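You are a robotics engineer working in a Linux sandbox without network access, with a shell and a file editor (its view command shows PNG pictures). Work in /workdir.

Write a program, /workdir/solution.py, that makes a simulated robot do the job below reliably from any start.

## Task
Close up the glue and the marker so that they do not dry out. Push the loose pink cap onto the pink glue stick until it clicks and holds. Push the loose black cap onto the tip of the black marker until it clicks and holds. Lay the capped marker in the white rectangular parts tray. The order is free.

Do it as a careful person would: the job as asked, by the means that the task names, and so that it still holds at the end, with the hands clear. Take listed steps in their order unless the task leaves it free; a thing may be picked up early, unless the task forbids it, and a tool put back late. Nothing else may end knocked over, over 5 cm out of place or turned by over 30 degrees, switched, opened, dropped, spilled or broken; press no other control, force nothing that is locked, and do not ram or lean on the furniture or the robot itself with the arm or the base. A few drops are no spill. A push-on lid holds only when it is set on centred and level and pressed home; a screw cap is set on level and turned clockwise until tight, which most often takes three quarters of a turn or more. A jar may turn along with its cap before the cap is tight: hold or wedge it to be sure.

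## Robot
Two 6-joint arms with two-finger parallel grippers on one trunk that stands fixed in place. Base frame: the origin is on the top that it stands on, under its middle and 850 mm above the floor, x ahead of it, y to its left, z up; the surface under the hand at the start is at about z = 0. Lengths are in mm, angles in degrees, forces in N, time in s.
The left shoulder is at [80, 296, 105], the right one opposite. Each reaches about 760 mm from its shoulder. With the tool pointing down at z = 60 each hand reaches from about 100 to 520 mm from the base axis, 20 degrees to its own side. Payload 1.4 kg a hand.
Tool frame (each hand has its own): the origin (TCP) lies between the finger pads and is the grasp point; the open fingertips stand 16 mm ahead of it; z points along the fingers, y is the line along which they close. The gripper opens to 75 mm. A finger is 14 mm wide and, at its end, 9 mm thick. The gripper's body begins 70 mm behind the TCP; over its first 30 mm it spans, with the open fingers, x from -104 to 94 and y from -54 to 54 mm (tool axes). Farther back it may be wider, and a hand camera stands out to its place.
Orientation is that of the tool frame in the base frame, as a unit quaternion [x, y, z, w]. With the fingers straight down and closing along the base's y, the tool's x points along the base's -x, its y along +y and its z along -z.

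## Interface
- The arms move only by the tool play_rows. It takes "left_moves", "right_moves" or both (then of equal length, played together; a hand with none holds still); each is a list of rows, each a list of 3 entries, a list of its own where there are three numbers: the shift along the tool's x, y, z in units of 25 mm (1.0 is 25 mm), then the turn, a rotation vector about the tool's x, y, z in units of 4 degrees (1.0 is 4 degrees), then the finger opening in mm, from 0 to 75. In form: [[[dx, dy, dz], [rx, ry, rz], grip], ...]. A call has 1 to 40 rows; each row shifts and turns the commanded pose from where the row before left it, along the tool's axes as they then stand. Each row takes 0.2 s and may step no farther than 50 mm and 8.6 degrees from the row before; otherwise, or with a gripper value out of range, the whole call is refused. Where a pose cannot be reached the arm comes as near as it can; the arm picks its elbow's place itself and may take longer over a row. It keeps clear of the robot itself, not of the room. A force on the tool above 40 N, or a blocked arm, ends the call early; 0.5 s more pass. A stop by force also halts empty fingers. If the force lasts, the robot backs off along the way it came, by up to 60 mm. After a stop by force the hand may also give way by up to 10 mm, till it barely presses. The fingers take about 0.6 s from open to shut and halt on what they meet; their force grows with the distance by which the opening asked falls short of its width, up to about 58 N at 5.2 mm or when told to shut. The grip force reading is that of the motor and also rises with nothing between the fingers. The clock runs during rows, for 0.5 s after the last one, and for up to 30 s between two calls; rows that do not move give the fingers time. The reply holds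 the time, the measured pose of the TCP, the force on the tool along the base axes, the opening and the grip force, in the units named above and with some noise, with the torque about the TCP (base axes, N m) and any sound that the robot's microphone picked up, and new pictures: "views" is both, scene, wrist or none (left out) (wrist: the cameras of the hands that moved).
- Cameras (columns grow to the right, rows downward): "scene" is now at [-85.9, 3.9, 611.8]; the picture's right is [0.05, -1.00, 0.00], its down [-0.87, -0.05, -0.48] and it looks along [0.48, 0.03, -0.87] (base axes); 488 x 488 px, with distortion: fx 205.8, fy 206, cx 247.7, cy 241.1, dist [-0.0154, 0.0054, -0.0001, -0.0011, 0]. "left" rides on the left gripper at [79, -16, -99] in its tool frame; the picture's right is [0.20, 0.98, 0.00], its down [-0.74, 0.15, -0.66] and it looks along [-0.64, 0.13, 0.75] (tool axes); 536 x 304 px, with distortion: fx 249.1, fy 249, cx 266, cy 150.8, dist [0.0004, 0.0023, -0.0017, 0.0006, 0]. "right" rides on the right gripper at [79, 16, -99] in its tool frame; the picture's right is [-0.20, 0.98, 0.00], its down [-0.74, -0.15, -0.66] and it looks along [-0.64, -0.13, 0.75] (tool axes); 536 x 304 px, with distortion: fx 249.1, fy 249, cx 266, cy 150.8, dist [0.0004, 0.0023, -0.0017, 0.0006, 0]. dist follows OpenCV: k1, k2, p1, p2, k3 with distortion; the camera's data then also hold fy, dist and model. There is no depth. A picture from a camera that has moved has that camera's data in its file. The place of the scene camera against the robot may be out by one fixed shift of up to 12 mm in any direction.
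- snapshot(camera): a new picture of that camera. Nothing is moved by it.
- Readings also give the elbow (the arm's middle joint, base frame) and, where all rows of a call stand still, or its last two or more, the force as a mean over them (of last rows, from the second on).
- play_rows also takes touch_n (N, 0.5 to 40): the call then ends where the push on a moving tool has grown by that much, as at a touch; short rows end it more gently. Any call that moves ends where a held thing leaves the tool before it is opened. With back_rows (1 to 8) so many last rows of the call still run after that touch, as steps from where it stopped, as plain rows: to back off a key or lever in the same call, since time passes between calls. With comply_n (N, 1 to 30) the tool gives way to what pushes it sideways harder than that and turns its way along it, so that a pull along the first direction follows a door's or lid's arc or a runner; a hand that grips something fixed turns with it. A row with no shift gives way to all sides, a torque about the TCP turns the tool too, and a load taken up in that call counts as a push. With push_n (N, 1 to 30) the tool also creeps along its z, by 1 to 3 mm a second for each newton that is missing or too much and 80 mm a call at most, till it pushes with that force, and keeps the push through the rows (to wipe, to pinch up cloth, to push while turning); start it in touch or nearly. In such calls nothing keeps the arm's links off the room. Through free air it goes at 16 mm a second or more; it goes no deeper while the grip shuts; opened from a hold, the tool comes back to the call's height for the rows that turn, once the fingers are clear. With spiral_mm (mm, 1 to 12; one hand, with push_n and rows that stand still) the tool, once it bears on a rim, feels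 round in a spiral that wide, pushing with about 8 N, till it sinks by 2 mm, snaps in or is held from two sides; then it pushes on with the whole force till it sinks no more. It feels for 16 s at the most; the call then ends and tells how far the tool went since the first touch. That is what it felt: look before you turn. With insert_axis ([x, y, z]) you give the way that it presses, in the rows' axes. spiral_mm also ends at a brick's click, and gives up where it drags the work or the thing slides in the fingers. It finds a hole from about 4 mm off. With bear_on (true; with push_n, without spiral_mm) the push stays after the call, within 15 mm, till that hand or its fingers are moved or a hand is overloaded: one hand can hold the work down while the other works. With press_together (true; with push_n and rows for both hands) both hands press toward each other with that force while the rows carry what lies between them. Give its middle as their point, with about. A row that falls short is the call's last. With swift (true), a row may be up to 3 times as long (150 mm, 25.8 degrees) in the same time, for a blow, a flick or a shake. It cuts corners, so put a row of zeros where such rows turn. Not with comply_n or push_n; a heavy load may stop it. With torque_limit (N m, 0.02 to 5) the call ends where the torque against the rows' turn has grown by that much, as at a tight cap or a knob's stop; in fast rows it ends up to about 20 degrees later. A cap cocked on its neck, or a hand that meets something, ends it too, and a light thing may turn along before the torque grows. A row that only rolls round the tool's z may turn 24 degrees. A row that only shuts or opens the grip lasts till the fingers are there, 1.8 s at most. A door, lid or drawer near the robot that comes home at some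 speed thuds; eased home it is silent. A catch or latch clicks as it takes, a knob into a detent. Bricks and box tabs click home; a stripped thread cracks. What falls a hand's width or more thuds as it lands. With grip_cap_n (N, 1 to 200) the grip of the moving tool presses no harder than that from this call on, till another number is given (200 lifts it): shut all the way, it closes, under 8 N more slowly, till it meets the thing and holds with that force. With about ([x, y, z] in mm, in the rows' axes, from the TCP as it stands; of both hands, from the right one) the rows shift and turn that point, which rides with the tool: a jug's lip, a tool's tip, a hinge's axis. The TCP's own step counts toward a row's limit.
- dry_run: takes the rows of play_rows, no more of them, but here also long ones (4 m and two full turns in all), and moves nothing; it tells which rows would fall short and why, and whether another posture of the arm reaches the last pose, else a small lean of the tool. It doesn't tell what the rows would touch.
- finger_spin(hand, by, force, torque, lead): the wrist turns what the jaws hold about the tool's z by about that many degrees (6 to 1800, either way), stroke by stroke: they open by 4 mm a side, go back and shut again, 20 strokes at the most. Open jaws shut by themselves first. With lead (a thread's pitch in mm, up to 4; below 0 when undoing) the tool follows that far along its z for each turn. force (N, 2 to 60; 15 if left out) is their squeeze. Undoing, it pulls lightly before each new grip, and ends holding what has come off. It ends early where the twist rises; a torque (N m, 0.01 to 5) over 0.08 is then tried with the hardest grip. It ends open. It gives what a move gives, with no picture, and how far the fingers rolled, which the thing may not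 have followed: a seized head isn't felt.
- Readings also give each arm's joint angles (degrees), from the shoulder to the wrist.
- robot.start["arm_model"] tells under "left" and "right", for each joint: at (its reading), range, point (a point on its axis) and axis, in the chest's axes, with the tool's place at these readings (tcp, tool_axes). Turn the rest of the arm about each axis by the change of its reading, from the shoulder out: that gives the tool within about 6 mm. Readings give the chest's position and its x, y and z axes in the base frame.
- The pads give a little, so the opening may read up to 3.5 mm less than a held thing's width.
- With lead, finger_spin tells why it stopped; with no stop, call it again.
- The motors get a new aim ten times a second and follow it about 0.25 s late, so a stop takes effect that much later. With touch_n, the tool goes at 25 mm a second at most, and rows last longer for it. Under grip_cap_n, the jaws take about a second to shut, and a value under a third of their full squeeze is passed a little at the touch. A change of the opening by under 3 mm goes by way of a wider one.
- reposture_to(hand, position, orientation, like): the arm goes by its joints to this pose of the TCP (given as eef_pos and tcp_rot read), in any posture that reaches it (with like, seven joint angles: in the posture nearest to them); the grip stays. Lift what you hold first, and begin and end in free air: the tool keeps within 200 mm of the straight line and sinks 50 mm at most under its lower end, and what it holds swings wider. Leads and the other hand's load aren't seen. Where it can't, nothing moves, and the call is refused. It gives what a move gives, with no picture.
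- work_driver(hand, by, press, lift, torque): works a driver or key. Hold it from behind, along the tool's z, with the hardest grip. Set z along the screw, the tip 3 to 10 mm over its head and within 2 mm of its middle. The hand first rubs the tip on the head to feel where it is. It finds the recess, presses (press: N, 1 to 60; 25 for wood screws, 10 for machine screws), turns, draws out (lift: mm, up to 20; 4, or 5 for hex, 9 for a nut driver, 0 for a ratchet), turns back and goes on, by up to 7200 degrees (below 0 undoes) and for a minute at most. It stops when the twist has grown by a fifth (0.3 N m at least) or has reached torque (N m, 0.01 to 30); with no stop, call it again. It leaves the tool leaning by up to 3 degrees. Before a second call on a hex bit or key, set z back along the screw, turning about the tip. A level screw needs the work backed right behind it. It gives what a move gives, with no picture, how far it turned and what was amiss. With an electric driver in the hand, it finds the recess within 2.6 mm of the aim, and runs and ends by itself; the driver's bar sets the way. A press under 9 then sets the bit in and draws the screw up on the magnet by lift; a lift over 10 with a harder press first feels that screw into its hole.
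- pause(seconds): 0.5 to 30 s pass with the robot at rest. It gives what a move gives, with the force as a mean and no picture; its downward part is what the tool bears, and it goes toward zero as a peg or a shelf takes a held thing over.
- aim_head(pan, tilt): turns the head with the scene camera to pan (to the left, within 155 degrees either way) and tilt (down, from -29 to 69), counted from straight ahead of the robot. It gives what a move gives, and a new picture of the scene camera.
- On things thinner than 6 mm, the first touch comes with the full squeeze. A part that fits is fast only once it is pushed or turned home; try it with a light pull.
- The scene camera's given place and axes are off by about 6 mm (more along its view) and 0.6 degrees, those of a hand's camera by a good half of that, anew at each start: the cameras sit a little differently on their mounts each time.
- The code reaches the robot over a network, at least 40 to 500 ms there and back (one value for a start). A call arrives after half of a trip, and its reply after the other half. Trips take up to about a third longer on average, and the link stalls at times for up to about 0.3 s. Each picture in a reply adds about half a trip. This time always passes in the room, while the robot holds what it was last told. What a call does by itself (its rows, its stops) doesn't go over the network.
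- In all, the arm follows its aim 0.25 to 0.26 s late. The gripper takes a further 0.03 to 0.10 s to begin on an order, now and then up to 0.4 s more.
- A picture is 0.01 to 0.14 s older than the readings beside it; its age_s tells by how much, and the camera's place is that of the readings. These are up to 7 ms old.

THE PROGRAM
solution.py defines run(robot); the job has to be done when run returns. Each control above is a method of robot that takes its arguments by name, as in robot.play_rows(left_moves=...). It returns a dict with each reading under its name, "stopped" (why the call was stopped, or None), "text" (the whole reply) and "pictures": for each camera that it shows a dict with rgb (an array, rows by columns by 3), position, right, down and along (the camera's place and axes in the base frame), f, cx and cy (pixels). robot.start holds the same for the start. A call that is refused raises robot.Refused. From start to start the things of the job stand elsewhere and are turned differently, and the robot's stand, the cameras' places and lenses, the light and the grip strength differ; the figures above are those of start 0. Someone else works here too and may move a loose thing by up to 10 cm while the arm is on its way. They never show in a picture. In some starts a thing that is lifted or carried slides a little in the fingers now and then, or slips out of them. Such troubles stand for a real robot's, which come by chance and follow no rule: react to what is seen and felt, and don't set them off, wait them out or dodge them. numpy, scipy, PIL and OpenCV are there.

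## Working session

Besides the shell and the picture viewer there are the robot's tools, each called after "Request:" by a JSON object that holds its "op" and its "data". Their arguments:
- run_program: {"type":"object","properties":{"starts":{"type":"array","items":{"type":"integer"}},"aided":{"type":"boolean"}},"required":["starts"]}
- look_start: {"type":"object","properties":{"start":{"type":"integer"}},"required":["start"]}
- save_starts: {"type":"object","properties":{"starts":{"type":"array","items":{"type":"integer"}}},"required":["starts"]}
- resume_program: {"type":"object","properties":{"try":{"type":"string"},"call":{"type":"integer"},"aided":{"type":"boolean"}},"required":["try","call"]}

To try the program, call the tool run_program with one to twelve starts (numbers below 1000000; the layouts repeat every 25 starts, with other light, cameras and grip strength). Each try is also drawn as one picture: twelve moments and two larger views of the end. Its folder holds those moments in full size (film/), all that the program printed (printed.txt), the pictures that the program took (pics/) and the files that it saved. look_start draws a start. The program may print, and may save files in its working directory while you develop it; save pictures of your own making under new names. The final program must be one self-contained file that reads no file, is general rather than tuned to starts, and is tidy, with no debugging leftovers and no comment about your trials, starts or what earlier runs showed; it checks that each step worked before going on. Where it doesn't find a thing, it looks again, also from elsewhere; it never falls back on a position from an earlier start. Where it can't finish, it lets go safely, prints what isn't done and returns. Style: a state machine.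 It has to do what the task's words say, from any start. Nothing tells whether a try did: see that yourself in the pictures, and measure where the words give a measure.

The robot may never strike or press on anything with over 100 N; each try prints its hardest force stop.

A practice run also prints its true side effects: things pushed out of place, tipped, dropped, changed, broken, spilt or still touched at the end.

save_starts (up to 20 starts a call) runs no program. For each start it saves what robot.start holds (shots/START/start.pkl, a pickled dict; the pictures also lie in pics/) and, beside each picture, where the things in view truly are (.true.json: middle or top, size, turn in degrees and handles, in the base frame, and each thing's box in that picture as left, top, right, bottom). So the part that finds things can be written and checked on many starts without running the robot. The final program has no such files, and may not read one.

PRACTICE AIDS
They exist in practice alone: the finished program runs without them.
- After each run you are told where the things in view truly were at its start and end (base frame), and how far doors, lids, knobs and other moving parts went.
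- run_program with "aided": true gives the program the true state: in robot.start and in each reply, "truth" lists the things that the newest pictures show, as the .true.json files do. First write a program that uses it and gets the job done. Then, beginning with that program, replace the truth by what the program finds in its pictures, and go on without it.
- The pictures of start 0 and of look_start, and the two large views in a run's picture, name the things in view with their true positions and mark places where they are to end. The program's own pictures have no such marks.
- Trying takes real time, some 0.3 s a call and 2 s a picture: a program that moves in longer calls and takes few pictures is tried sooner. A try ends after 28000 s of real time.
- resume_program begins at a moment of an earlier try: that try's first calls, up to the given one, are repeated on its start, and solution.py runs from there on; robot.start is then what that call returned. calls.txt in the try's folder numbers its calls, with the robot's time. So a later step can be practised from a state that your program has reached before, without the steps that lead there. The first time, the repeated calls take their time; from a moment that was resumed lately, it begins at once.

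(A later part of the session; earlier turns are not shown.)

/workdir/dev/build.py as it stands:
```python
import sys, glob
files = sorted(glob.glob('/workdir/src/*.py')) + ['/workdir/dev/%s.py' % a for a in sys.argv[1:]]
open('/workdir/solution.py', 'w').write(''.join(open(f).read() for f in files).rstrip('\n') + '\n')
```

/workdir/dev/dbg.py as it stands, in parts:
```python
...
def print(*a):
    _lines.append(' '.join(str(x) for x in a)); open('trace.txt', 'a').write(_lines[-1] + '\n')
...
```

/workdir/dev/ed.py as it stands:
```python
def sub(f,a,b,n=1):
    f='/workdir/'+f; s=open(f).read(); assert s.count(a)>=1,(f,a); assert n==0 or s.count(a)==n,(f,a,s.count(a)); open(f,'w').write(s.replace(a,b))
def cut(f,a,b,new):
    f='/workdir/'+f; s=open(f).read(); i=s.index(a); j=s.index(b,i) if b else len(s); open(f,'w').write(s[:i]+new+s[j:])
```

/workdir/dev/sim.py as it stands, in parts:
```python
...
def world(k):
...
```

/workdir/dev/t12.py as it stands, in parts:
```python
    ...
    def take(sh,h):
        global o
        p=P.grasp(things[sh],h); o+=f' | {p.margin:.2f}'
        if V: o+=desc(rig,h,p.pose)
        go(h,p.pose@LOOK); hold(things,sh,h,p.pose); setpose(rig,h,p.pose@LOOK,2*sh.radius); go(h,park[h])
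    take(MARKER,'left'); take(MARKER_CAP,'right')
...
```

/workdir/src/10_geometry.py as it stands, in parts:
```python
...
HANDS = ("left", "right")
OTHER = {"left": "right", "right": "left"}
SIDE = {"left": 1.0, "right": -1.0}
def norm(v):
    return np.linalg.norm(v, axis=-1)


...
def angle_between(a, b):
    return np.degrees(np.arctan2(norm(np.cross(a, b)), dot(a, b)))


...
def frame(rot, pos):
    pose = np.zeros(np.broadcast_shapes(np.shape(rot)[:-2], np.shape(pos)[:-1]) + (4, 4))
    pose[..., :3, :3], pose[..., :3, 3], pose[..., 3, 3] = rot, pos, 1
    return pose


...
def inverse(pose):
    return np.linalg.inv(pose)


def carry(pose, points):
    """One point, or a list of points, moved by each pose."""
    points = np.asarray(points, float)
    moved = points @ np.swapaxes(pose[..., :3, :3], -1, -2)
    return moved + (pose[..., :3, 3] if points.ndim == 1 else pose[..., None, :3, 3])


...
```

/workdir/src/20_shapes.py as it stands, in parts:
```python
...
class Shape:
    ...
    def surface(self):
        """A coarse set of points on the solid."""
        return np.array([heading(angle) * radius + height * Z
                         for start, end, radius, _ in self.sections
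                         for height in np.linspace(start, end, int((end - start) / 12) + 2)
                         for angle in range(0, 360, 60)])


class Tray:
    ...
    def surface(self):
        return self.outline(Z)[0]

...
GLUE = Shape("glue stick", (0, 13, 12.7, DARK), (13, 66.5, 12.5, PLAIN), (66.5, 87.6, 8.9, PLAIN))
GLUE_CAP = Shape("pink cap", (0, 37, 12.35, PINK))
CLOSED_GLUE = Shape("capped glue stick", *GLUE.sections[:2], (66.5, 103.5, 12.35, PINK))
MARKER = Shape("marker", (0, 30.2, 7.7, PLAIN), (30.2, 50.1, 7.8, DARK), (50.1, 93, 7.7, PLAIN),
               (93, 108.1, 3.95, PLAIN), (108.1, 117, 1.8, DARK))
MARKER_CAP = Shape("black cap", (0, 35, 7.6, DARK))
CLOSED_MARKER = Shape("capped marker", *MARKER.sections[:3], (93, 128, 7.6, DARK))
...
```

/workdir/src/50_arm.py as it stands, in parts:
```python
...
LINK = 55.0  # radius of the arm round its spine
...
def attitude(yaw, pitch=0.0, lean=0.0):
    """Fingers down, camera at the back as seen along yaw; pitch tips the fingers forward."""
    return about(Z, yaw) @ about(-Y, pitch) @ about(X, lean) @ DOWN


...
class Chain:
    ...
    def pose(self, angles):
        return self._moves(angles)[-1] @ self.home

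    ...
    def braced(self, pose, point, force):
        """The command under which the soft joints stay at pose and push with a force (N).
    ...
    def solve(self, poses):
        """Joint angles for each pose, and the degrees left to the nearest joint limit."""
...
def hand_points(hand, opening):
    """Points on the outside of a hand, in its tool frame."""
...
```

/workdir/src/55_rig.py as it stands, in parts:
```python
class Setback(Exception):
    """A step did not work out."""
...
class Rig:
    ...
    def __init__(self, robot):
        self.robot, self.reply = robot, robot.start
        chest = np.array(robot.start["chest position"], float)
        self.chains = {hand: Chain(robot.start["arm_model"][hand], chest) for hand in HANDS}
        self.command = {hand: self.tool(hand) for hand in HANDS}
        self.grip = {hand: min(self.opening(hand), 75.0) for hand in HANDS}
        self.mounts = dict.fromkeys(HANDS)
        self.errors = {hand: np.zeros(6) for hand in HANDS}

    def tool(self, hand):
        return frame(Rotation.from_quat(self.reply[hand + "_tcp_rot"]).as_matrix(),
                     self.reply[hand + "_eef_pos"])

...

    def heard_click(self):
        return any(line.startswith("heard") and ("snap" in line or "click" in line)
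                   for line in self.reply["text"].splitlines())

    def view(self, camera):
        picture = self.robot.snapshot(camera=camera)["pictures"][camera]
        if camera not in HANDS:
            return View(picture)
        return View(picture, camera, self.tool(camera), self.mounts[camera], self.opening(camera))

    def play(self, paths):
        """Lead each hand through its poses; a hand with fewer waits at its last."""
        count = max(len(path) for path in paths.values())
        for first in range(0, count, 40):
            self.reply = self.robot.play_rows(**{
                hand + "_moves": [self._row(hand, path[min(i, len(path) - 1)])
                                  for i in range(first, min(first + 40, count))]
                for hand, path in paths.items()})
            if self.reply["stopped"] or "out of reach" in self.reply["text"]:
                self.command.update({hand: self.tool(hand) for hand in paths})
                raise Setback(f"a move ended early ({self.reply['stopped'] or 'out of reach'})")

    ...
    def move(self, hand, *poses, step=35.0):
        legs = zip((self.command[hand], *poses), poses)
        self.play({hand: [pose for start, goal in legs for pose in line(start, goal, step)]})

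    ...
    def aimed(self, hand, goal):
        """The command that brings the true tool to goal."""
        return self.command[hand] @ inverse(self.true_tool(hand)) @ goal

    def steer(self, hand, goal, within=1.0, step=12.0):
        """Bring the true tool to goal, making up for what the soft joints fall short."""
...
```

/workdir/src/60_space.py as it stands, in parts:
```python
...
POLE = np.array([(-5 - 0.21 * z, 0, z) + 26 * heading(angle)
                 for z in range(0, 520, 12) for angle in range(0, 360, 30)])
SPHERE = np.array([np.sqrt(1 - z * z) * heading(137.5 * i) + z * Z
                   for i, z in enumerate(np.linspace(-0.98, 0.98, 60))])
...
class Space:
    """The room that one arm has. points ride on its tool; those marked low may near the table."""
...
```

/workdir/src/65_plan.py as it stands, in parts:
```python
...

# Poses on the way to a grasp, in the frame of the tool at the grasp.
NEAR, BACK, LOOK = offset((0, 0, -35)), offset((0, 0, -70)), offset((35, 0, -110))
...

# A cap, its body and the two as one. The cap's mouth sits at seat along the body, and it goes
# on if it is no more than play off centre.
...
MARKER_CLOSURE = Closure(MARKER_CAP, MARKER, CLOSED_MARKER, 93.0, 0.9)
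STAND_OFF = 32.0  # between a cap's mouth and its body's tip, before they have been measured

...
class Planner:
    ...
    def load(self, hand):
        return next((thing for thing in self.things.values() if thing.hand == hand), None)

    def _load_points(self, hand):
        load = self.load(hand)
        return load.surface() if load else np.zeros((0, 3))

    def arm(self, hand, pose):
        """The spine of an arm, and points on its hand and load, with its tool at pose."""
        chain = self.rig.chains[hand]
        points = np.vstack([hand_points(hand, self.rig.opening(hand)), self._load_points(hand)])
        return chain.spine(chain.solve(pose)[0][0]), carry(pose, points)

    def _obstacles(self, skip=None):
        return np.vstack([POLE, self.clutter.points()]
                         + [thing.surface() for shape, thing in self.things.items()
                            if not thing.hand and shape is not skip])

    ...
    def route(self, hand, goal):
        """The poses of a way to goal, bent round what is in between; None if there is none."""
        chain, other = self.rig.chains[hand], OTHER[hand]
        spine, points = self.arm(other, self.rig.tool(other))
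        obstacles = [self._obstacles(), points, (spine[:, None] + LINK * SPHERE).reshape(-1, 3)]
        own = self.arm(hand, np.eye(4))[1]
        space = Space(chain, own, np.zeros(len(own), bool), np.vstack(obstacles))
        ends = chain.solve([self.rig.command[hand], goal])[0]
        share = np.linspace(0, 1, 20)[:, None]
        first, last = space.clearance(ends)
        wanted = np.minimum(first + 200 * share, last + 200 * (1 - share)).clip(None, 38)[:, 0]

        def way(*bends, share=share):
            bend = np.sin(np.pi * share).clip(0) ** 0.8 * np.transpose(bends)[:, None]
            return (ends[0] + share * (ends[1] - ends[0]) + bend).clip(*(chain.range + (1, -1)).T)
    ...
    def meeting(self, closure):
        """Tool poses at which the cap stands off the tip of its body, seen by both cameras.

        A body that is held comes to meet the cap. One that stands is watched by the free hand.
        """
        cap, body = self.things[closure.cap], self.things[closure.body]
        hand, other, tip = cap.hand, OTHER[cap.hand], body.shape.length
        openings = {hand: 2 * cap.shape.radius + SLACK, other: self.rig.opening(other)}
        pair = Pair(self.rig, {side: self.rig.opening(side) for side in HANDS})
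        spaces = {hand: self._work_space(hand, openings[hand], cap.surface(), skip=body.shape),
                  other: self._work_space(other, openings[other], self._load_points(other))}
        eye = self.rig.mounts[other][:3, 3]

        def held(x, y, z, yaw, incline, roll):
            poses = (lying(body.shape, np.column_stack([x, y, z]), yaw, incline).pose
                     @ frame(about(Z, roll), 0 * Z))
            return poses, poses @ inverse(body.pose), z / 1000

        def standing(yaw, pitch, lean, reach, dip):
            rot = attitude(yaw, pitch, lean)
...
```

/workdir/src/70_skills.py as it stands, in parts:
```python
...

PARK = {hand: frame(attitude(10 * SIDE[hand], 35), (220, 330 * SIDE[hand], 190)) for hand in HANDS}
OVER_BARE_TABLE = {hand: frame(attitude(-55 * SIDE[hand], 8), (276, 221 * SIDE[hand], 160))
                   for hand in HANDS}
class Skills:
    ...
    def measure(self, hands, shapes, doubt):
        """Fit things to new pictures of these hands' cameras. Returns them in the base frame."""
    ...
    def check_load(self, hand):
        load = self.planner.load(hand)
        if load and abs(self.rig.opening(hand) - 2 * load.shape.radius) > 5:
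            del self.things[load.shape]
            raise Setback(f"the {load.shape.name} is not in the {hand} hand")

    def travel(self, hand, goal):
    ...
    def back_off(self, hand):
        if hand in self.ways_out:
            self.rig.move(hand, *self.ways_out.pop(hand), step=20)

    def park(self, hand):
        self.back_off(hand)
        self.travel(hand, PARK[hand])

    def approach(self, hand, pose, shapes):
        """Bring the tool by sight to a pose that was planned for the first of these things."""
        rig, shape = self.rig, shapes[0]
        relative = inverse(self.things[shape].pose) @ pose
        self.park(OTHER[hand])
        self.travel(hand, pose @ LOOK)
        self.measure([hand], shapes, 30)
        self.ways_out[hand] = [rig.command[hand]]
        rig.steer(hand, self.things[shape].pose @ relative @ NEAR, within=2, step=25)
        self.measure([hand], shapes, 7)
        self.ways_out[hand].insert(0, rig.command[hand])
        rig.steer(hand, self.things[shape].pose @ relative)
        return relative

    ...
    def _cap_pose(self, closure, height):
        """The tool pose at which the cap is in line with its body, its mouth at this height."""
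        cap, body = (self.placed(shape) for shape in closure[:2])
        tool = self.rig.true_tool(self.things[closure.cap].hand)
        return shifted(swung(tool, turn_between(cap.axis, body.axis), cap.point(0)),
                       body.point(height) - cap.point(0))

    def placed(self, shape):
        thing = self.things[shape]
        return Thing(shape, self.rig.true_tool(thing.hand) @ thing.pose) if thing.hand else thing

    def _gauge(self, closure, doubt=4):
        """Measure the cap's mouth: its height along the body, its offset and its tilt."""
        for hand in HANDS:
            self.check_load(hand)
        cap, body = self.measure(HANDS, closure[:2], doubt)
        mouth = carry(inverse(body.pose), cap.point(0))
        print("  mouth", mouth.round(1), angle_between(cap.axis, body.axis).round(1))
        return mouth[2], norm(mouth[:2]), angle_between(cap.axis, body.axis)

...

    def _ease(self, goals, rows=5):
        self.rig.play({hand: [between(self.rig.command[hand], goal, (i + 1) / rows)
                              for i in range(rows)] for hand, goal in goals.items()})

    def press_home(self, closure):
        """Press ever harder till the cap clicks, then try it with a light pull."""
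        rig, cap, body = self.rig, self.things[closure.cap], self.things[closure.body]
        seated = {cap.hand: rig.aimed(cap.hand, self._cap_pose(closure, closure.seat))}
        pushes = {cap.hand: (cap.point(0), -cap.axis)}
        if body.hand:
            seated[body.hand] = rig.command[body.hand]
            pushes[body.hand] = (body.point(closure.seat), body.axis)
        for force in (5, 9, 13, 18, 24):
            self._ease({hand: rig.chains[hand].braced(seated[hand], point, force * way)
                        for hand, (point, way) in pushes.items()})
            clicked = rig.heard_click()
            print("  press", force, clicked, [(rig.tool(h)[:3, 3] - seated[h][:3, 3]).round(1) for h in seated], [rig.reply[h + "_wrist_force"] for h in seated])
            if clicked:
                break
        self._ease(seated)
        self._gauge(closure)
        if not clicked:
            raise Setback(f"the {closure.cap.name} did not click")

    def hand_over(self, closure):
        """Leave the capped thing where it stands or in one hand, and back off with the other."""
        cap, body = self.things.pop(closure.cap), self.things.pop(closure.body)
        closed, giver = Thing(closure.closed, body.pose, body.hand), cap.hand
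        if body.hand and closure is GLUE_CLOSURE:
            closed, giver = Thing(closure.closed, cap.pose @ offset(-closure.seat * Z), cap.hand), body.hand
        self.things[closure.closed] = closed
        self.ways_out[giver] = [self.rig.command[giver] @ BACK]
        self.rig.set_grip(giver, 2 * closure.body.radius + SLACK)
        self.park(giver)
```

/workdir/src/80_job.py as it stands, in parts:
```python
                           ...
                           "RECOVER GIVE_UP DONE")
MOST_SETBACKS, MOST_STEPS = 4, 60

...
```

```bash
cd /workdir/dev && cat > /tmp/e.py <<'E'
from ed import *
f='src/65_plan.py'
cut(f,"# A cap, its body and the two as one.","STAND_OFF =",'''# A cap, its body and the two as one. Along the body, the cap's mouth passes the neck's end at
# gate, if it is no more than play off centre, and is home at seat.
Closure = collections.namedtuple("Closure", "cap body closed gate seat play")
GLUE_CLOSURE = Closure(GLUE_CAP, GLUE, CLOSED_GLUE, 87.6, 66.5, 1.2)
MARKER_CLOSURE = Closure(MARKER_CAP, MARKER, CLOSED_MARKER, 108.1, 93.0, 0.8)
''')
f='src/55_rig.py'
sub(f,'''        self.errors = {hand: np.zeros(6) for hand in HANDS}
''','''        self.errors = {hand: np.zeros(6) for hand in HANDS}
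        self.clicked = False
''')
cut(f,"    def heard_click","    def view(","")
sub(f,'''            if self.reply["stopped"] or''','''            self.clicked |= any(sound in self.reply.get("heard", "") for sound in ("snap", "click"))
            if self.reply["stopped"] or''')
f='src/70_skills.py'
cut(f,"    def _gauge(","    def _ease(",'''    def _mouth(self, closure):
        """The height of the cap's mouth along its body, its offset and its tilt."""
        cap, body = (self.placed(shape) for shape in closure[:2])
        mouth = carry(inverse(body.pose), cap.point(0))
        return mouth[2], norm(mouth[:2]), angle_between(cap.axis, body.axis)

    def _gauge(self, closure, doubt=4):
        """The same, measured anew by both cameras."""
        for hand in HANDS:
            self.check_load(hand)
        print("  before", np.round(self._mouth(closure), 1))
        self.measure(HANDS, closure[:2], doubt)
        print("  mouth", np.round(self._mouth(closure), 1))
        return self._mouth(closure)

    def meet(self, closure, poses):
        """Bring the hands to their poses, first the one that is not at rest."""
        if not self.things[closure.body].hand:
            self.rig.grip[OTHER[self.things[closure.cap].hand]] = 75.0
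        for hand in sorted(HANDS, key=self.resting):
            self.travel(hand, poses[hand])
        self._gauge(closure, 25)

    def _line_up(self, closure, aim, play):
        """Steer the cap by sight till it is in line with its body, its mouth at a height."""
        for _ in range(5):
            self.rig.steer(self.things[closure.cap].hand, self._cap_pose(closure, aim), 0.7, 6)
            height, off, tilt = self._gauge(closure)
            if abs(height - aim) < 3 and off < play and tilt < 3 + play:
                return
        if abs(height - aim) > 4 or off > 2 * play:
            raise Setback(f"the {closure.cap.name} does not line up")

    def _creep(self, closure, aim):
        """Slide the cap to a height in short steps, so few that a jam feels little push."""
        hand = self.things[closure.cap].hand
        steps = int((self._mouth(closure)[0] - aim) / 2) + 2
        for _ in range(3 * steps):
            height, off, _ = self._mouth(closure)
            print("  creep", round(height, 1), round(off, 1))
            if height < aim + 1 or not steps:
                break
            onward = int(off < closure.play or not 0 < height - closure.gate < 4)
            self.rig.move(hand, self.rig.aimed(hand, self._cap_pose(closure, height - 2 * onward)))
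            steps -= onward
        return self._gauge(closure)[0]

    def slide_on(self, closure):
        """Bring the cap in line with its body and slide it on, nearly to its seat."""
        hand, tip = self.things[closure.cap].hand, closure.body.length
        self.ways_out[hand] = [self.rig.aimed(hand, self._cap_pose(closure, tip + STAND_OFF))]
        self.rig.clicked = False
        self._line_up(closure, tip + 14, 3.0)
        for _ in range(5):
            self._line_up(closure, tip + 6, 1.5)
            if self._creep(closure, closure.gate + 4) > closure.gate + 7.5:
                break
            if self._creep(closure, closure.gate - 5) < closure.gate - 2:
                self._creep(closure, closure.seat + 4)
                return
        raise Setback(f"the {closure.cap.name} does not go on")

''')
cut(f,"        for force in (5, 9","    def hand_over",'''
        def push(force):
            self._ease({hand: rig.chains[hand].braced(seated[hand], point, force * way)
                        for hand, (point, way) in pushes.items()})

        for force in (5, 9, 13, 18, 24):
            if not rig.clicked:
                push(force)
                print("  press", force, rig.clicked, [(rig.tool(h)[:3, 3] - seated[h][:3, 3]).round(1) for h in seated], [rig.reply[h + "_wrist_force"] for h in seated])
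        push(-3)
        height = self._gauge(closure)[0]
        print("  pull", [(rig.tool(h)[:3, 3] - seated[h][:3, 3]).round(1) for h in seated], [rig.reply[h + "_wrist_force"] for h in seated])
        push(0)
        if not rig.clicked or height > closure.seat + 2.5:
            raise Setback(f"the {closure.cap.name} does not hold")

''')
cut(f,"    def park(self","    def approach(",'''    def _rest(self, hand):
        return (HOLD if self.planner.load(hand) else PARK)[hand]

    def resting(self, hand):
        return np.allclose(self.rig.command[hand], self._rest(hand))

    def park(self, hand):
        self.back_off(hand)
        self.travel(hand, self._rest(hand))

''')
sub(f,"OVER_BARE_TABLE = {",'''HOLD = {"left": PARK["left"], "right": frame(attitude(40, 25), (195, -140, 170))}
OVER_BARE_TABLE = {''')
sub('src/80_job.py',"MOST_SETBACKS, MOST_STEPS = 4, 60","MOST_SETBACKS, MOST_STEPS = 7, 80")
E
cp /tmp/e.py e_tmp.py && python e_tmp.py && cat > t21.py <<'E'
from tools import *
L=pickle.load(open('/workdir/runs/016_start5/log.pkl','rb'))
for i,(r,c,hs) in enumerate(L):
    if 'heard' in r['text']: print(i,repr(r.get('heard')),[l for l in r['text'].splitlines() if 'heard' in l])
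from sim import *
rig,things,P,S,T=world(0)
for h in HANDS: print(rig.chains[h].solve(HOLD[h]),rig.chains[h].solve(PARK[h]))
E
python t21.py; python build.py dbg
```

```text
47 'snap' ['heard: snap']
83 'snap' ['heard: snap']
(array([[-10.96, -43.82, 120.06,  68.76,  89.45,  -0.78]]), array([19.24])) (array([[-10.96, -43.82, 120.06,  68.76,  89.45,  -0.78]]), array([19.24]))
(array([[ 51.53, -25.92, 114.96,  66.41,  94.84,  10.48]]), array([21.59])) (array([[-11.05, -43.82, 120.06,  68.77,  89.39,  -0.86]]), array([19.23]))
```

```bash
cd /workdir/dev && cat > e_tmp.py <<'E'
from ed import *
f='src/70_skills.py'
cut(f,"    def _rest(self","    def approach(",'''    def park(self, hand):
        self.back_off(hand)
        self.travel(hand, self.planner.rest(hand))

''')
cut(f,"PARK = {","OVER_BARE_TABLE = {","")
sub(f,'''        """Bring the hands to their poses, first the one that is not at rest."""
''','')
sub(f,'''        for hand in sorted(HANDS, key=self.resting):
''','''        self.park("left")
        for hand in ("right", "left"):
''')
f='src/65_plan.py'
sub(f,'''# Poses on the way to a grasp''','''# Where a hand waits: out of the way, but with a load not over the pallet.
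PARK = {hand: frame(attitude(10 * SIDE[hand], 35), (220, 330 * SIDE[hand], 190)) for hand in HANDS}
HOLD = {"left": PARK["left"], "right": frame(attitude(40, 25), (195, -140, 170))}

# Poses on the way to a grasp''')
sub(f,'''    def _load_points(''','''    def rest(self, hand):
        return (HOLD if self.load(hand) else PARK)[hand]

    def _load_points(''')
cut(f,"    def _obstacles(","        own = self.arm(",'''    def _obstacles(self, skip=None, arms=()):
        """Points on all that is about, but for one shape; arms holds pairs of hand and pose."""
        parts = [POLE, self.clutter.points()]
        parts += [thing.surface() for shape, thing in self.things.items()
                  if not thing.hand and shape is not skip]
        for spine, points in itertools.starmap(self.arm, arms):
            parts += [points, (spine[:, None] + LINK * SPHERE).reshape(-1, 3)]
        return np.vstack(parts)

    def _work_space(self, hand, opening, extra, skip=None, alone=True):
        """For work near the table; alone, with the other arm at rest."""
        points = np.vstack([hand_points(hand, opening), extra])
        low = (points[:, 2] > -12) | (np.arange(len(points)) >= len(points) - len(extra))
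        arms = [(OTHER[hand], self.rest(OTHER[hand]))] if alone else []
        return Space(self.rig.chains[hand], points, low, self._obstacles(skip, arms))

    def route(self, hand, goal):
        """The poses of a way to goal, bent round what is in between; None if there is none."""
        chain, other = self.rig.chains[hand], OTHER[hand]
        obstacles = self._obstacles(arms=[(other, self.rig.tool(other))])
''')
sub(f,"np.zeros(len(own), bool), np.vstack(obstacles))","np.zeros(len(own), bool), obstacles)")
sub(f,'''        spaces = {hand: self._work_space(hand, openings[hand], cap.surface(), skip=body.shape),
                  other: self._work_space(other, openings[other], self._load_points(other))}
''','''        spaces = {side: self._work_space(side, openings[side], self._load_points(side),
                                         body.shape if side == hand else None, alone=False)
                  for side in HANDS}
''')
E
python e_tmp.py; python build.py dbg; sed -i 's/; go(h,park\[h\])$/; go(h,park[h]) if h=="left" else None/; s/go(.left.,p.pose\[.left.\]); go(.right.,p.pose\[.right.\])/go("right",p.pose["right"]); go("left",p.pose["left"])/' t12.py; (OMP_NUM_THREADS=1 python t12.py 0 6 > /tmp/o1 &  OMP_NUM_THREADS=1 python t12.py 6 12 >/tmp/o2; wait); cat /tmp/o1 /tmp/o2
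```

```text
 0 | 1.00 - - | 1.00 - | J 0.82 ~ - ~ | L 0.90 ~ - | 1.00 ~ | G 1.00 - ~ 36
 1 | 1.00 - - | 0.97 - | J 0.82 ~ - ~ | L 0.92 - - | 1.00 ~ | G 1.00 ~ ~ 42
 2 | 0.94 - - | 1.00 - | J 0.63 ~ - ~ | L 0.95 - - | 1.00 ~ | G 1.00 - ~ 34
 3 | 1.00 - - | 1.00 - | J 0.81 ~ ~ ~ | L 0.91 - - | 1.00 ~ | G 1.00 ~ ~ 39
 4 | 1.00 - - | 1.00 - | J 0.81 ~ - ~ | L 0.89 ~ - | 1.00 - | G 1.00 ~ ~ 34
 5 | 1.00 - - | 0.94 - | J 0.83 ~ - ~ | L 0.96 - - | 1.00 ~ | G 1.00 ~ ~ 41
 6 | 1.00 - - | 1.00 - | J 0.81 ~ ~ ~ | L 0.91 ~ - | 1.00 ~ | G 1.00 ~ ~ 39
 7 | 1.00 - - | 1.00 - | J 0.82 - ~ ~ | L 0.88 - - | 1.00 ~ | G 1.00 ~ ~ 33
 8 | 1.00 - - | 0.97 - | J 0.80 ~ - ~ | L 0.95 - - | 1.00 ~ | G 1.00 ~ ~ 40
 9 | 1.00 - - | 0.97 - | J 0.83 - - ~ | L 0.93 ~ - | 1.00 ~ | G 1.00 - ~ 44
10 | 1.00 - - | 1.00 - | J 0.81 - ~ ~ | L 0.90 - - | 0.96 - | G 0.97 ~ ~ 33
11 | 1.00 - - | 1.00 - | J 0.81 ~ - ~ | L 0.87 - - | 1.00 ~ | G 1.00 ~ ~ 40
```

Request:
{"op": "run_program", "data": {"starts": [0,2,1,4,6,7], "aided": true}}

```text
start 0: the program ran to its end; ended at 453 s after 217 calls; force stops 0; side effects: none; picture: runs/017_start0/film.png
truly, at the start (base frame, mm): glue stick middle [336.0, 17.0, 44.0], turned -61.0 degrees; marker middle [290.0, 129.0, 8.0], turned 0.0 degrees; piece tray top [470.0, 57.0, 6.0], turned 178.0 degrees; coffee spoon middle [445.0, 343.0, 93.0], turned -111.0 degrees; marker cap middle [320.0, 191.0, 18.0], turned -90.0 degrees; suction tool middle [525.0, -358.0, 60.0], turned -152.0 degrees; cup lid middle [457.0, 390.0, 120.0], turned -100.0 degrees; stepped puzzle piece middle [411.0, -162.0, 3.0], turned -174.0 degrees; lid stopper middle [438.0, 398.0, 132.0], turned to 0.0 degrees (shut 0.0, open 80.0); cup pallet middle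 [250.0, -355.0, 25.0], turned -90.0 degrees; cup middle [452.0, 382.0, 76.0], turned -100.0 degrees; puzzle tray middle [470.0, 57.0, 8.0], turned 178.0 degrees; puzzle tile middle [435.0, -109.0, 3.0], turned -84.0 degrees; glue cap middle [270.0, -140.0, 19.0], turned -90.0 degrees; lid stopper middle [555.0, 379.0, 132.0], turned to 0.0 degrees (shut 0.0, open 80.0); coffee spoon middle [596.0, 352.0, 93.0], turned -67.0 degrees
truly, at the end (base frame, mm): glue stick middle [338.0, 17.0, 44.0], turned -61.0 degrees; marker middle [477.0, 52.0, 14.0], turned 28.0 degrees; piece tray top [474.0, 55.0, 6.0], turned 178.0 degrees; cup pallet middle [250.0, -355.0, 25.0], turned -90.0 degrees; coffee spoon middle [445.0, 343.0, 93.0], turned -111.0 degrees; lid stopper middle [438.0, 398.0, 132.0], turned to 0.0 degrees (shut 0.0, open 80.0); cup lid middle [457.0, 390.0, 120.0], turned -100.0 degrees; cup middle [452.0, 382.0, 76.0], turned -100.0 degrees; cup lid middle [451.0, 494.0, 120.0], turned 141.0 degrees; lid stopper middle [460.0, 513.0, 132.0], turned to 0.0 degrees (shut 0.0, open 80.0); stepped puzzle piece middle [411.0, -162.0, 3.0], turned -174.0 degrees; suction tool middle [525.0, -358.0, 60.0], turned -152.0 degrees; lid stopper middle [555.0, 379.0, 132.0], turned to 0.0 degrees (shut 0.0, open 80.0); glue cap middle [338.0, 17.0, 85.0], turned -31.0 degrees; cup pallet middle [510.0, 444.0, 26.0], turned -90.0 degrees; cup lid middle [570.0, 393.0, 120.0], turned -54.0 degrees
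truly, parts that move: lid stopper turns from 0 (shut) to 80 (open) degrees: 0 at the start, 0 to 0 on the way, 0 at the end; lid stopper turns from 0 (shut) to 80 (open) degrees: 0 at the start, 0 to 0 on the way, 0 at the end; lid stopper turns from 0 (shut) to 80 (open) degrees: 0 at the start, 0 to 0 on the way, 0 at the end; lid stopper turns from 0 (shut) to 80 (open) degrees: 0 at the start, 0 to 0 on the way, 0 at the end
mount left 0.92 | mount right 0.91 |   ! 131.9 None ['heard: snap'] |   ! 300.6 None ['heard: snap'] | LAY: the tray is not where it was expected | CHOOSE: no hand can grasp the capped marker | CHOOSE: no hand can grasp the capped marker | CHOOSE: no hand can grasp the capped marker | CHOOSE: no hand can grasp the capped marker | CHOOSE: no hand can grasp the capped marker | CHOOSE: no hand can grasp the capped marker | end State.GIVE_UP

start 2: the program ran to its end; ended at 412 s after 234 calls; force stops 0; side effects: none; picture: runs/017_start2/film.png
truly, at the start (base frame, mm): glue stick middle [291.0, 39.0, 44.0], turned 74.0 degrees; marker middle [290.0, 129.0, 8.0], turned 0.0 degrees; piece tray top [497.0, 194.0, 4.0], turned -6.0 degrees; marker cap middle [320.0, 191.0, 18.0], turned -90.0 degrees; coffee spoon middle [445.0, 343.0, 93.0], turned -111.0 degrees; suction tool middle [525.0, -358.0, 60.0], turned -152.0 degrees; puzzle tray middle [497.0, 194.0, 6.0], turned -6.0 degrees; cup lid middle [457.0, 390.0, 120.0], turned -100.0 degrees; stepped puzzle piece middle [411.0, -162.0, 3.0], turned -174.0 degrees; lid stopper middle [438.0, 398.0, 132.0], turned to 0.0 degrees (shut 0.0, open 80.0); cup middle [452.0, 382.0, 76.0], turned -100.0 degrees; cup pallet middle [250.0, -355.0, 25.0], turned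 -90.0 degrees; puzzle tile middle [435.0, -109.0, 3.0], turned -84.0 degrees; lid stopper middle [555.0, 379.0, 132.0], turned to 0.0 degrees (shut 0.0, open 80.0); glue cap middle [270.0, -140.0, 19.0], turned -90.0 degrees; cup lid middle [570.0, 393.0, 120.0], turned -54.0 degrees
truly, at the end (base frame, mm): glue stick middle [290.0, 38.0, 44.0], turned 76.0 degrees; marker middle [505.0, 193.0, 12.0], turned 112.0 degrees; piece tray top [497.0, 194.0, 4.0], turned -6.0 degrees; cup pallet middle [250.0, -355.0, 25.0], turned -90.0 degrees; coffee spoon middle [445.0, 343.0, 93.0], turned -111.0 degrees; lid stopper middle [438.0, 398.0, 132.0], turned to 0.0 degrees (shut 0.0, open 80.0); cup lid middle [457.0, 390.0, 120.0], turned -100.0 degrees; cup middle [452.0, 382.0, 76.0], turned -100.0 degrees; cup lid middle [451.0, 494.0, 120.0], turned 141.0 degrees; stepped puzzle piece middle [411.0, -162.0, 3.0], turned -174.0 degrees; lid stopper middle [460.0, 513.0, 132.0], turned to 0.0 degrees (shut 0.0, open 80.0); glue cap middle [290.0, 38.0, 85.0], turned -33.0 degrees; suction tool middle [525.0, -358.0, 60.0], turned -152.0 degrees; marker cap middle [456.0, 174.0, 11.0], turned -68.0 degrees; lid stopper middle [555.0, 379.0, 132.0], turned to 0.0 degrees (shut 0.0, open 80.0); cup pallet middle [510.0, 444.0, 26.0], turned -90.0 degrees
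truly, parts that move: lid stopper turns from 0 (shut) to 80 (open) degrees: 0 at the start, 0 to 0 on the way, 0 at the end; lid stopper turns from 0 (shut) to 80 (open) degrees: 0 at the start, 0 to 0 on the way, 0 at the end; lid stopper turns from 0 (shut) to 80 (open) degrees: 0 at the start, 0 to 0 on the way, 0 at the end; lid stopper turns from 0 (shut) to 80 (open) degrees: 0 at the start, 0 to 0 on the way, 0 at the end
mount left 0.89 | mount right 0.95 | SLIDE_ON: the black cap does not go on |   ! 229.0 None ['heard: snap'] |   ! 389.5 None ['heard: snap'] | end State.DONE

start 1: the program ran to its end; ended at 256 s after 158 calls; force stops 0; side effects: none; picture: runs/017_start1/film.png
truly, at the start (base frame, mm): glue stick middle [197.0, 53.0, 44.0], turned -48.0 degrees; marker middle [290.0, 179.0, 8.0], turned 0.0 degrees; piece tray top [538.0, 108.0, 4.0], turned 159.0 degrees; coffee spoon middle [445.0, 393.0, 93.0], turned -111.0 degrees; suction tool middle [525.0, -308.0, 60.0], turned -152.0 degrees; marker cap middle [320.0, 241.0, 18.0], turned -90.0 degrees; cup lid middle [457.0, 440.0, 120.0], turned -100.0 degrees; lid stopper middle [438.0, 448.0, 132.0], turned to 0.0 degrees (shut 0.0, open 80.0); cup middle [452.0, 432.0, 76.0], turned -100.0 degrees; cup pallet middle [250.0, -305.0, 25.0], turned -90.0 degrees; lid stopper middle [555.0, 429.0, 132.0], turned to 0.0 degrees (shut 0.0, open 80.0); cup lid middle [570.0, 443.0, 120.0], turned -54.0 degrees; stepped puzzle piece middle [411.0, -112.0, 3.0], turned -174.0 degrees; coffee spoon middle [596.0, 402.0, 93.0], turned -67.0 degrees; cup middle [573.0, 434.0, 76.0], turned -54.0 degrees; cup pallet middle [510.0, 494.0, 26.0], turned -90.0 degrees
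truly, at the end (base frame, mm): glue stick middle [195.0, 50.0, 44.0], turned -48.0 degrees; marker middle [543.0, 106.0, 14.0], turned 100.0 degrees; piece tray top [538.0, 108.0, 4.0], turned 159.0 degrees; cup pallet middle [250.0, -305.0, 25.0], turned -90.0 degrees; coffee spoon middle [445.0, 393.0, 93.0], turned -111.0 degrees; lid stopper middle [438.0, 448.0, 132.0], turned to 0.0 degrees (shut 0.0, open 80.0); cup lid middle [457.0, 440.0, 120.0], turned -100.0 degrees; cup middle [452.0, 432.0, 76.0], turned -100.0 degrees; glue cap middle [195.0, 50.0, 85.0], turned -34.0 degrees; suction tool middle [525.0, -308.0, 60.0], turned -152.0 degrees; cup lid middle [451.0, 544.0, 120.0], turned 141.0 degrees; stepped puzzle piece middle [411.0, -112.0, 3.0], turned -174.0 degrees; lid stopper middle [460.0, 563.0, 132.0], turned to 0.0 degrees (shut 0.0, open 80.0); lid stopper middle [555.0, 429.0, 132.0], turned to 0.0 degrees (shut 0.0, open 80.0); cup pallet middle [510.0, 494.0, 26.0], turned -90.0 degrees; cup lid middle [570.0, 443.0, 120.0], turned -54.0 degrees
truly, parts that move: lid stopper turns from 0 (shut) to 80 (open) degrees: 0 at the start, 0 to 0 on the way, 0 at the end; lid stopper turns from 0 (shut) to 80 (open) degrees: 0 at the start, 0 to 0 on the way, 0 at the end; lid stopper turns from 0 (shut) to 80 (open) degrees: 0 at the start, 0 to 0 on the way, 0 at the end; lid stopper turns from 0 (shut) to 80 (open) degrees: 0 at the start, 0 to 0 on the way, 0 at the end
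mount left 0.86 | mount right 0.93 |   ! 106.2 None ['heard: snap'] |   ! 231.8 None ['heard: snap'] | end State.DONE

start 4: the program ran to its end; ended at 194 s after 91 calls; force stops 0; side effects: marker is still touched; marker/cap is still touched; picture: runs/017_start4/film.png
truly, at the start (base frame, mm): glue stick middle [159.0, 36.0, 44.0], turned -120.0 degrees; marker middle [290.0, 129.0, 8.0], turned 0.0 degrees; piece tray top [556.0, 65.0, 6.0], turned -156.0 degrees; coffee spoon middle [445.0, 343.0, 93.0], turned -111.0 degrees; marker cap middle [320.0, 191.0, 18.0], turned -90.0 degrees; suction tool middle [525.0, -358.0, 60.0], turned -152.0 degrees; cup lid middle [457.0, 390.0, 120.0], turned -100.0 degrees; lid stopper middle [438.0, 398.0, 132.0], turned to 0.0 degrees (shut 0.0, open 80.0); stepped puzzle piece middle [411.0, -162.0, 3.0], turned -174.0 degrees; cup middle [452.0, 382.0, 76.0], turned -100.0 degrees; cup pallet middle [250.0, -355.0, 25.0], turned -90.0 degrees; lid stopper middle [555.0, 379.0, 132.0], turned to 0.0 degrees (shut 0.0, open 80.0); puzzle tile middle [435.0, -109.0, 3.0], turned -84.0 degrees; glue cap middle [270.0, -140.0, 19.0], turned -90.0 degrees; coffee spoon middle [596.0, 352.0, 93.0], turned -67.0 degrees; cup lid middle [570.0, 393.0, 120.0], turned -54.0 degrees
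truly, at the end (base frame, mm): glue stick middle [159.0, 36.0, 44.0], turned -120.0 degrees; marker middle [288.0, 83.0, 62.0], turned 56.0 degrees; piece tray top [556.0, 65.0, 6.0], turned -156.0 degrees; marker cap middle [194.0, 81.0, 101.0], turned -36.0 degrees; L-shaped puzzle piece middle [399.0, -64.0, 3.0], turned -172.0 degrees; glue cap middle [270.0, -140.0, 19.0], turned -90.0 degrees; puzzle tile middle [435.0, -109.0, 3.0], turned -84.0 degrees; puzzle tray middle [556.0, 65.0, 8.0], turned -156.0 degrees; stepped puzzle piece middle [411.0, -162.0, 3.0], turned -174.0 degrees; coffee spoon middle [445.0, 343.0, 93.0], turned -111.0 degrees; puzzle bar middle [579.0, -38.0, 3.0], turned -178.0 degrees; cup middle [452.0, 382.0, 76.0], turned -100.0 degrees; cup lid middle [457.0, 390.0, 120.0], turned -100.0 degrees; puzzle bar middle [588.0, -146.0, 3.0], turned -176.0 degrees; cup middle [573.0, 384.0, 76.0], turned -54.0 degrees; cup pallet middle [510.0, 444.0, 26.0], turned -90.0 degrees
truly, parts that move: lid stopper turns from 0 (shut) to 80 (open) degrees: 0 at the start, 0 to 0 on the way, 0 at the end; lid stopper turns from 0 (shut) to 80 (open) degrees: 0 at the start, 0 to 0 on the way, 0 at the end; lid stopper turns from 0 (shut) to 80 (open) degrees: 0 at the start, 0 to 0 on the way, 0 at the end; lid stopper turns from 0 (shut) to 80 (open) degrees: 0 at the start, 0 to 0 on the way, 0 at the end
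mount left 0.92 | mount right 0.89 | PICK: the marker is not where it was expected |   ! 61.4 stopped in row 19 (left hand): the held thing left the tool; the commanded pose is now the measured o | PICK: a move ended early (stopped in row 19 (left hand): the held thing left the tool; the commanded pose is n | RECOVER: the marker is not in the left hand | PICK: the marker is not where it was expected | PICK: the black cap is not where it was expected | MEET: the marker is not where it was expected | MEET: the marker is not where it was expected | end State.GIVE_UP

start 6: the program ran to its end; ended at 135 s after 76 calls; force stops 0; side effects: marker is still touched; marker/cap is still touched; picture: runs/017_start6/film.png
truly, at the start (base frame, mm): glue stick middle [303.0, -30.0, 44.0], turned -14.0 degrees; marker middle [290.0, 129.0, 8.0], turned 0.0 degrees; piece tray top [554.0, 145.0, 4.0], turned -100.0 degrees; coffee spoon middle [445.0, 343.0, 93.0], turned -111.0 degrees; marker cap middle [320.0, 191.0, 18.0], turned -90.0 degrees; suction tool middle [525.0, -358.0, 60.0], turned -152.0 degrees; cup lid middle [457.0, 390.0, 120.0], turned -100.0 degrees; stepped puzzle piece middle [411.0, -162.0, 3.0], turned -174.0 degrees; lid stopper middle [438.0, 398.0, 132.0], turned to 0.0 degrees (shut 0.0, open 80.0); cup middle [452.0, 382.0, 76.0], turned -100.0 degrees; cup pallet middle [250.0, -355.0, 25.0], turned -90.0 degrees; puzzle tray middle [554.0, 145.0, 6.0], turned -100.0 degrees; puzzle tile middle [435.0, -109.0, 3.0], turned -84.0 degrees; lid stopper middle [555.0, 379.0, 132.0], turned to 0.0 degrees (shut 0.0, open 80.0); glue cap middle [270.0, -140.0, 19.0], turned -90.0 degrees; coffee spoon middle [596.0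, 352.0, 93.0], turned -67.0 degrees
truly, at the end (base frame, mm): glue stick middle [303.0, -30.0, 44.0], turned -14.0 degrees; marker middle [241.0, 332.0, 191.0], turned 68.0 degrees; piece tray top [554.0, 145.0, 4.0], turned -100.0 degrees; marker cap middle [200.0, -157.0, 149.0], turned -153.0 degrees; glue cap middle [270.0, -140.0, 19.0], turned -90.0 degrees; coffee spoon middle [445.0, 343.0, 93.0], turned -111.0 degrees; lid stopper middle [438.0, 398.0, 132.0], turned to 0.0 degrees (shut 0.0, open 80.0); cup pallet middle [250.0, -355.0, 25.0], turned -90.0 degrees; cup lid middle [457.0, 390.0, 120.0], turned -100.0 degrees; stepped puzzle piece middle [411.0, -162.0, 3.0], turned -174.0 degrees; L-shaped puzzle piece middle [399.0, -64.0, 3.0], turned -172.0 degrees; cup middle [452.0, 382.0, 76.0], turned -100.0 degrees; puzzle tile middle [435.0, -109.0, 3.0], turned -84.0 degrees; coffee spoon middle [416.0, 527.0, 93.0], turned 128.0 degrees; cup lid middle [451.0, 494.0, 120.0], turned 141.0 degrees; lid stopper middle [460.0, 513.0, 132.0], turned to 0.0 degrees (shut 0.0, open 80.0)
truly, parts that move: lid stopper turns from 0 (shut) to 80 (open) degrees: 0 at the start, 0 to 0 on the way, 0 at the end; lid stopper turns from 0 (shut) to 80 (open) degrees: 0 at the start, 0 to 0 on the way, 0 at the end; lid stopper turns from 0 (shut) to 80 (open) degrees: 0 at the start, 0 to 0 on the way, 0 at the end; lid stopper turns from 0 (shut) to 80 (open) degrees: 0 at the start, 0 to 0 on the way, 0 at the end
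mount left 0.88 | mount right 0.94 | SLIDE_ON: the black cap does not line up | SURVEY: cannot find the pink cap | SURVEY: cannot find the pink cap | SURVEY: cannot find the pink cap | SURVEY: cannot find the pink cap | SURVEY: cannot find the pink cap | SURVEY: cannot find the pink cap | end State.GIVE_UP

start 7: the program ran to its end; ended at 386 s after 287 calls; force stops 0; side effects: none; picture: runs/017_start7/film.png
truly, at the start (base frame, mm): glue stick middle [201.0, 16.0, 44.0], turned -45.0 degrees; marker middle [290.0, 129.0, 8.0], turned 0.0 degrees; piece tray top [577.0, 163.0, 4.0], turned -173.0 degrees; coffee spoon middle [445.0, 343.0, 93.0], turned -111.0 degrees; marker cap middle [320.0, 191.0, 18.0], turned -90.0 degrees; suction tool middle [525.0, -358.0, 60.0], turned -152.0 degrees; cup lid middle [457.0, 390.0, 120.0], turned -100.0 degrees; stepped puzzle piece middle [411.0, -162.0, 3.0], turned -174.0 degrees; lid stopper middle [438.0, 398.0, 132.0], turned to 0.0 degrees (shut 0.0, open 80.0); cup pallet middle [250.0, -355.0, 25.0], turned -90.0 degrees; cup middle [452.0, 382.0, 76.0], turned -100.0 degrees; puzzle tile middle [435.0, -109.0, 3.0], turned -84.0 degrees; glue cap middle [270.0, -140.0, 19.0], turned -90.0 degrees; lid stopper middle [555.0, 379.0, 132.0], turned to 0.0 degrees (shut 0.0, open 80.0); puzzle tray middle [577.0, 163.0, 6.0], turned -173.0 degrees; coffee spoon middle [596.0, 352.0, 93.0], turned -67.0 degrees
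truly, at the end (base frame, mm): glue stick middle [202.0, 15.0, 44.0], turned -46.0 degrees; marker middle [582.0, 169.0, 12.0], turned 124.0 degrees; piece tray top [575.0, 170.0, 4.0], turned -174.0 degrees; cup pallet middle [250.0, -355.0, 25.0], turned -90.0 degrees; lid stopper middle [438.0, 398.0, 132.0], turned to 0.0 degrees (shut 0.0, open 80.0); coffee spoon middle [445.0, 343.0, 93.0], turned -111.0 degrees; cup lid middle [457.0, 390.0, 120.0], turned -100.0 degrees; cup middle [452.0, 382.0, 76.0], turned -100.0 degrees; cup lid middle [451.0, 494.0, 120.0], turned 141.0 degrees; lid stopper middle [460.0, 513.0, 132.0], turned to 0.0 degrees (shut 0.0, open 80.0); stepped puzzle piece middle [411.0, -162.0, 3.0], turned -174.0 degrees; suction tool middle [525.0, -358.0, 60.0], turned -152.0 degrees; glue cap middle [202.0, 15.0, 85.0], turned -50.0 degrees; lid stopper middle [555.0, 379.0, 132.0], turned to 0.0 degrees (shut 0.0, open 80.0); cup pallet middle [510.0, 444.0, 26.0], turned -90.0 degrees; cup lid middle [570.0, 393.0, 120.0], turned -54.0 degrees
truly, parts that move: lid stopper turns from 0 (shut) to 80 (open) degrees: 0 at the start, 0 to 0 on the way, 0 at the end; lid stopper turns from 0 (shut) to 80 (open) degrees: 0 at the start, 0 to 0 on the way, 0 at the end; lid stopper turns from 0 (shut) to 80 (open) degrees: 0 at the start, 0 to 0 on the way, 0 at the end; lid stopper turns from 0 (shut) to 80 (open) degrees: 0 at the start, 0 to 0 on the way, 0 at the end
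mount left 0.89 | mount right 0.91 |   ! 233.2 None ['heard: snap'] |   ! 363.5 None ['heard: snap'] | end State.DONE
```

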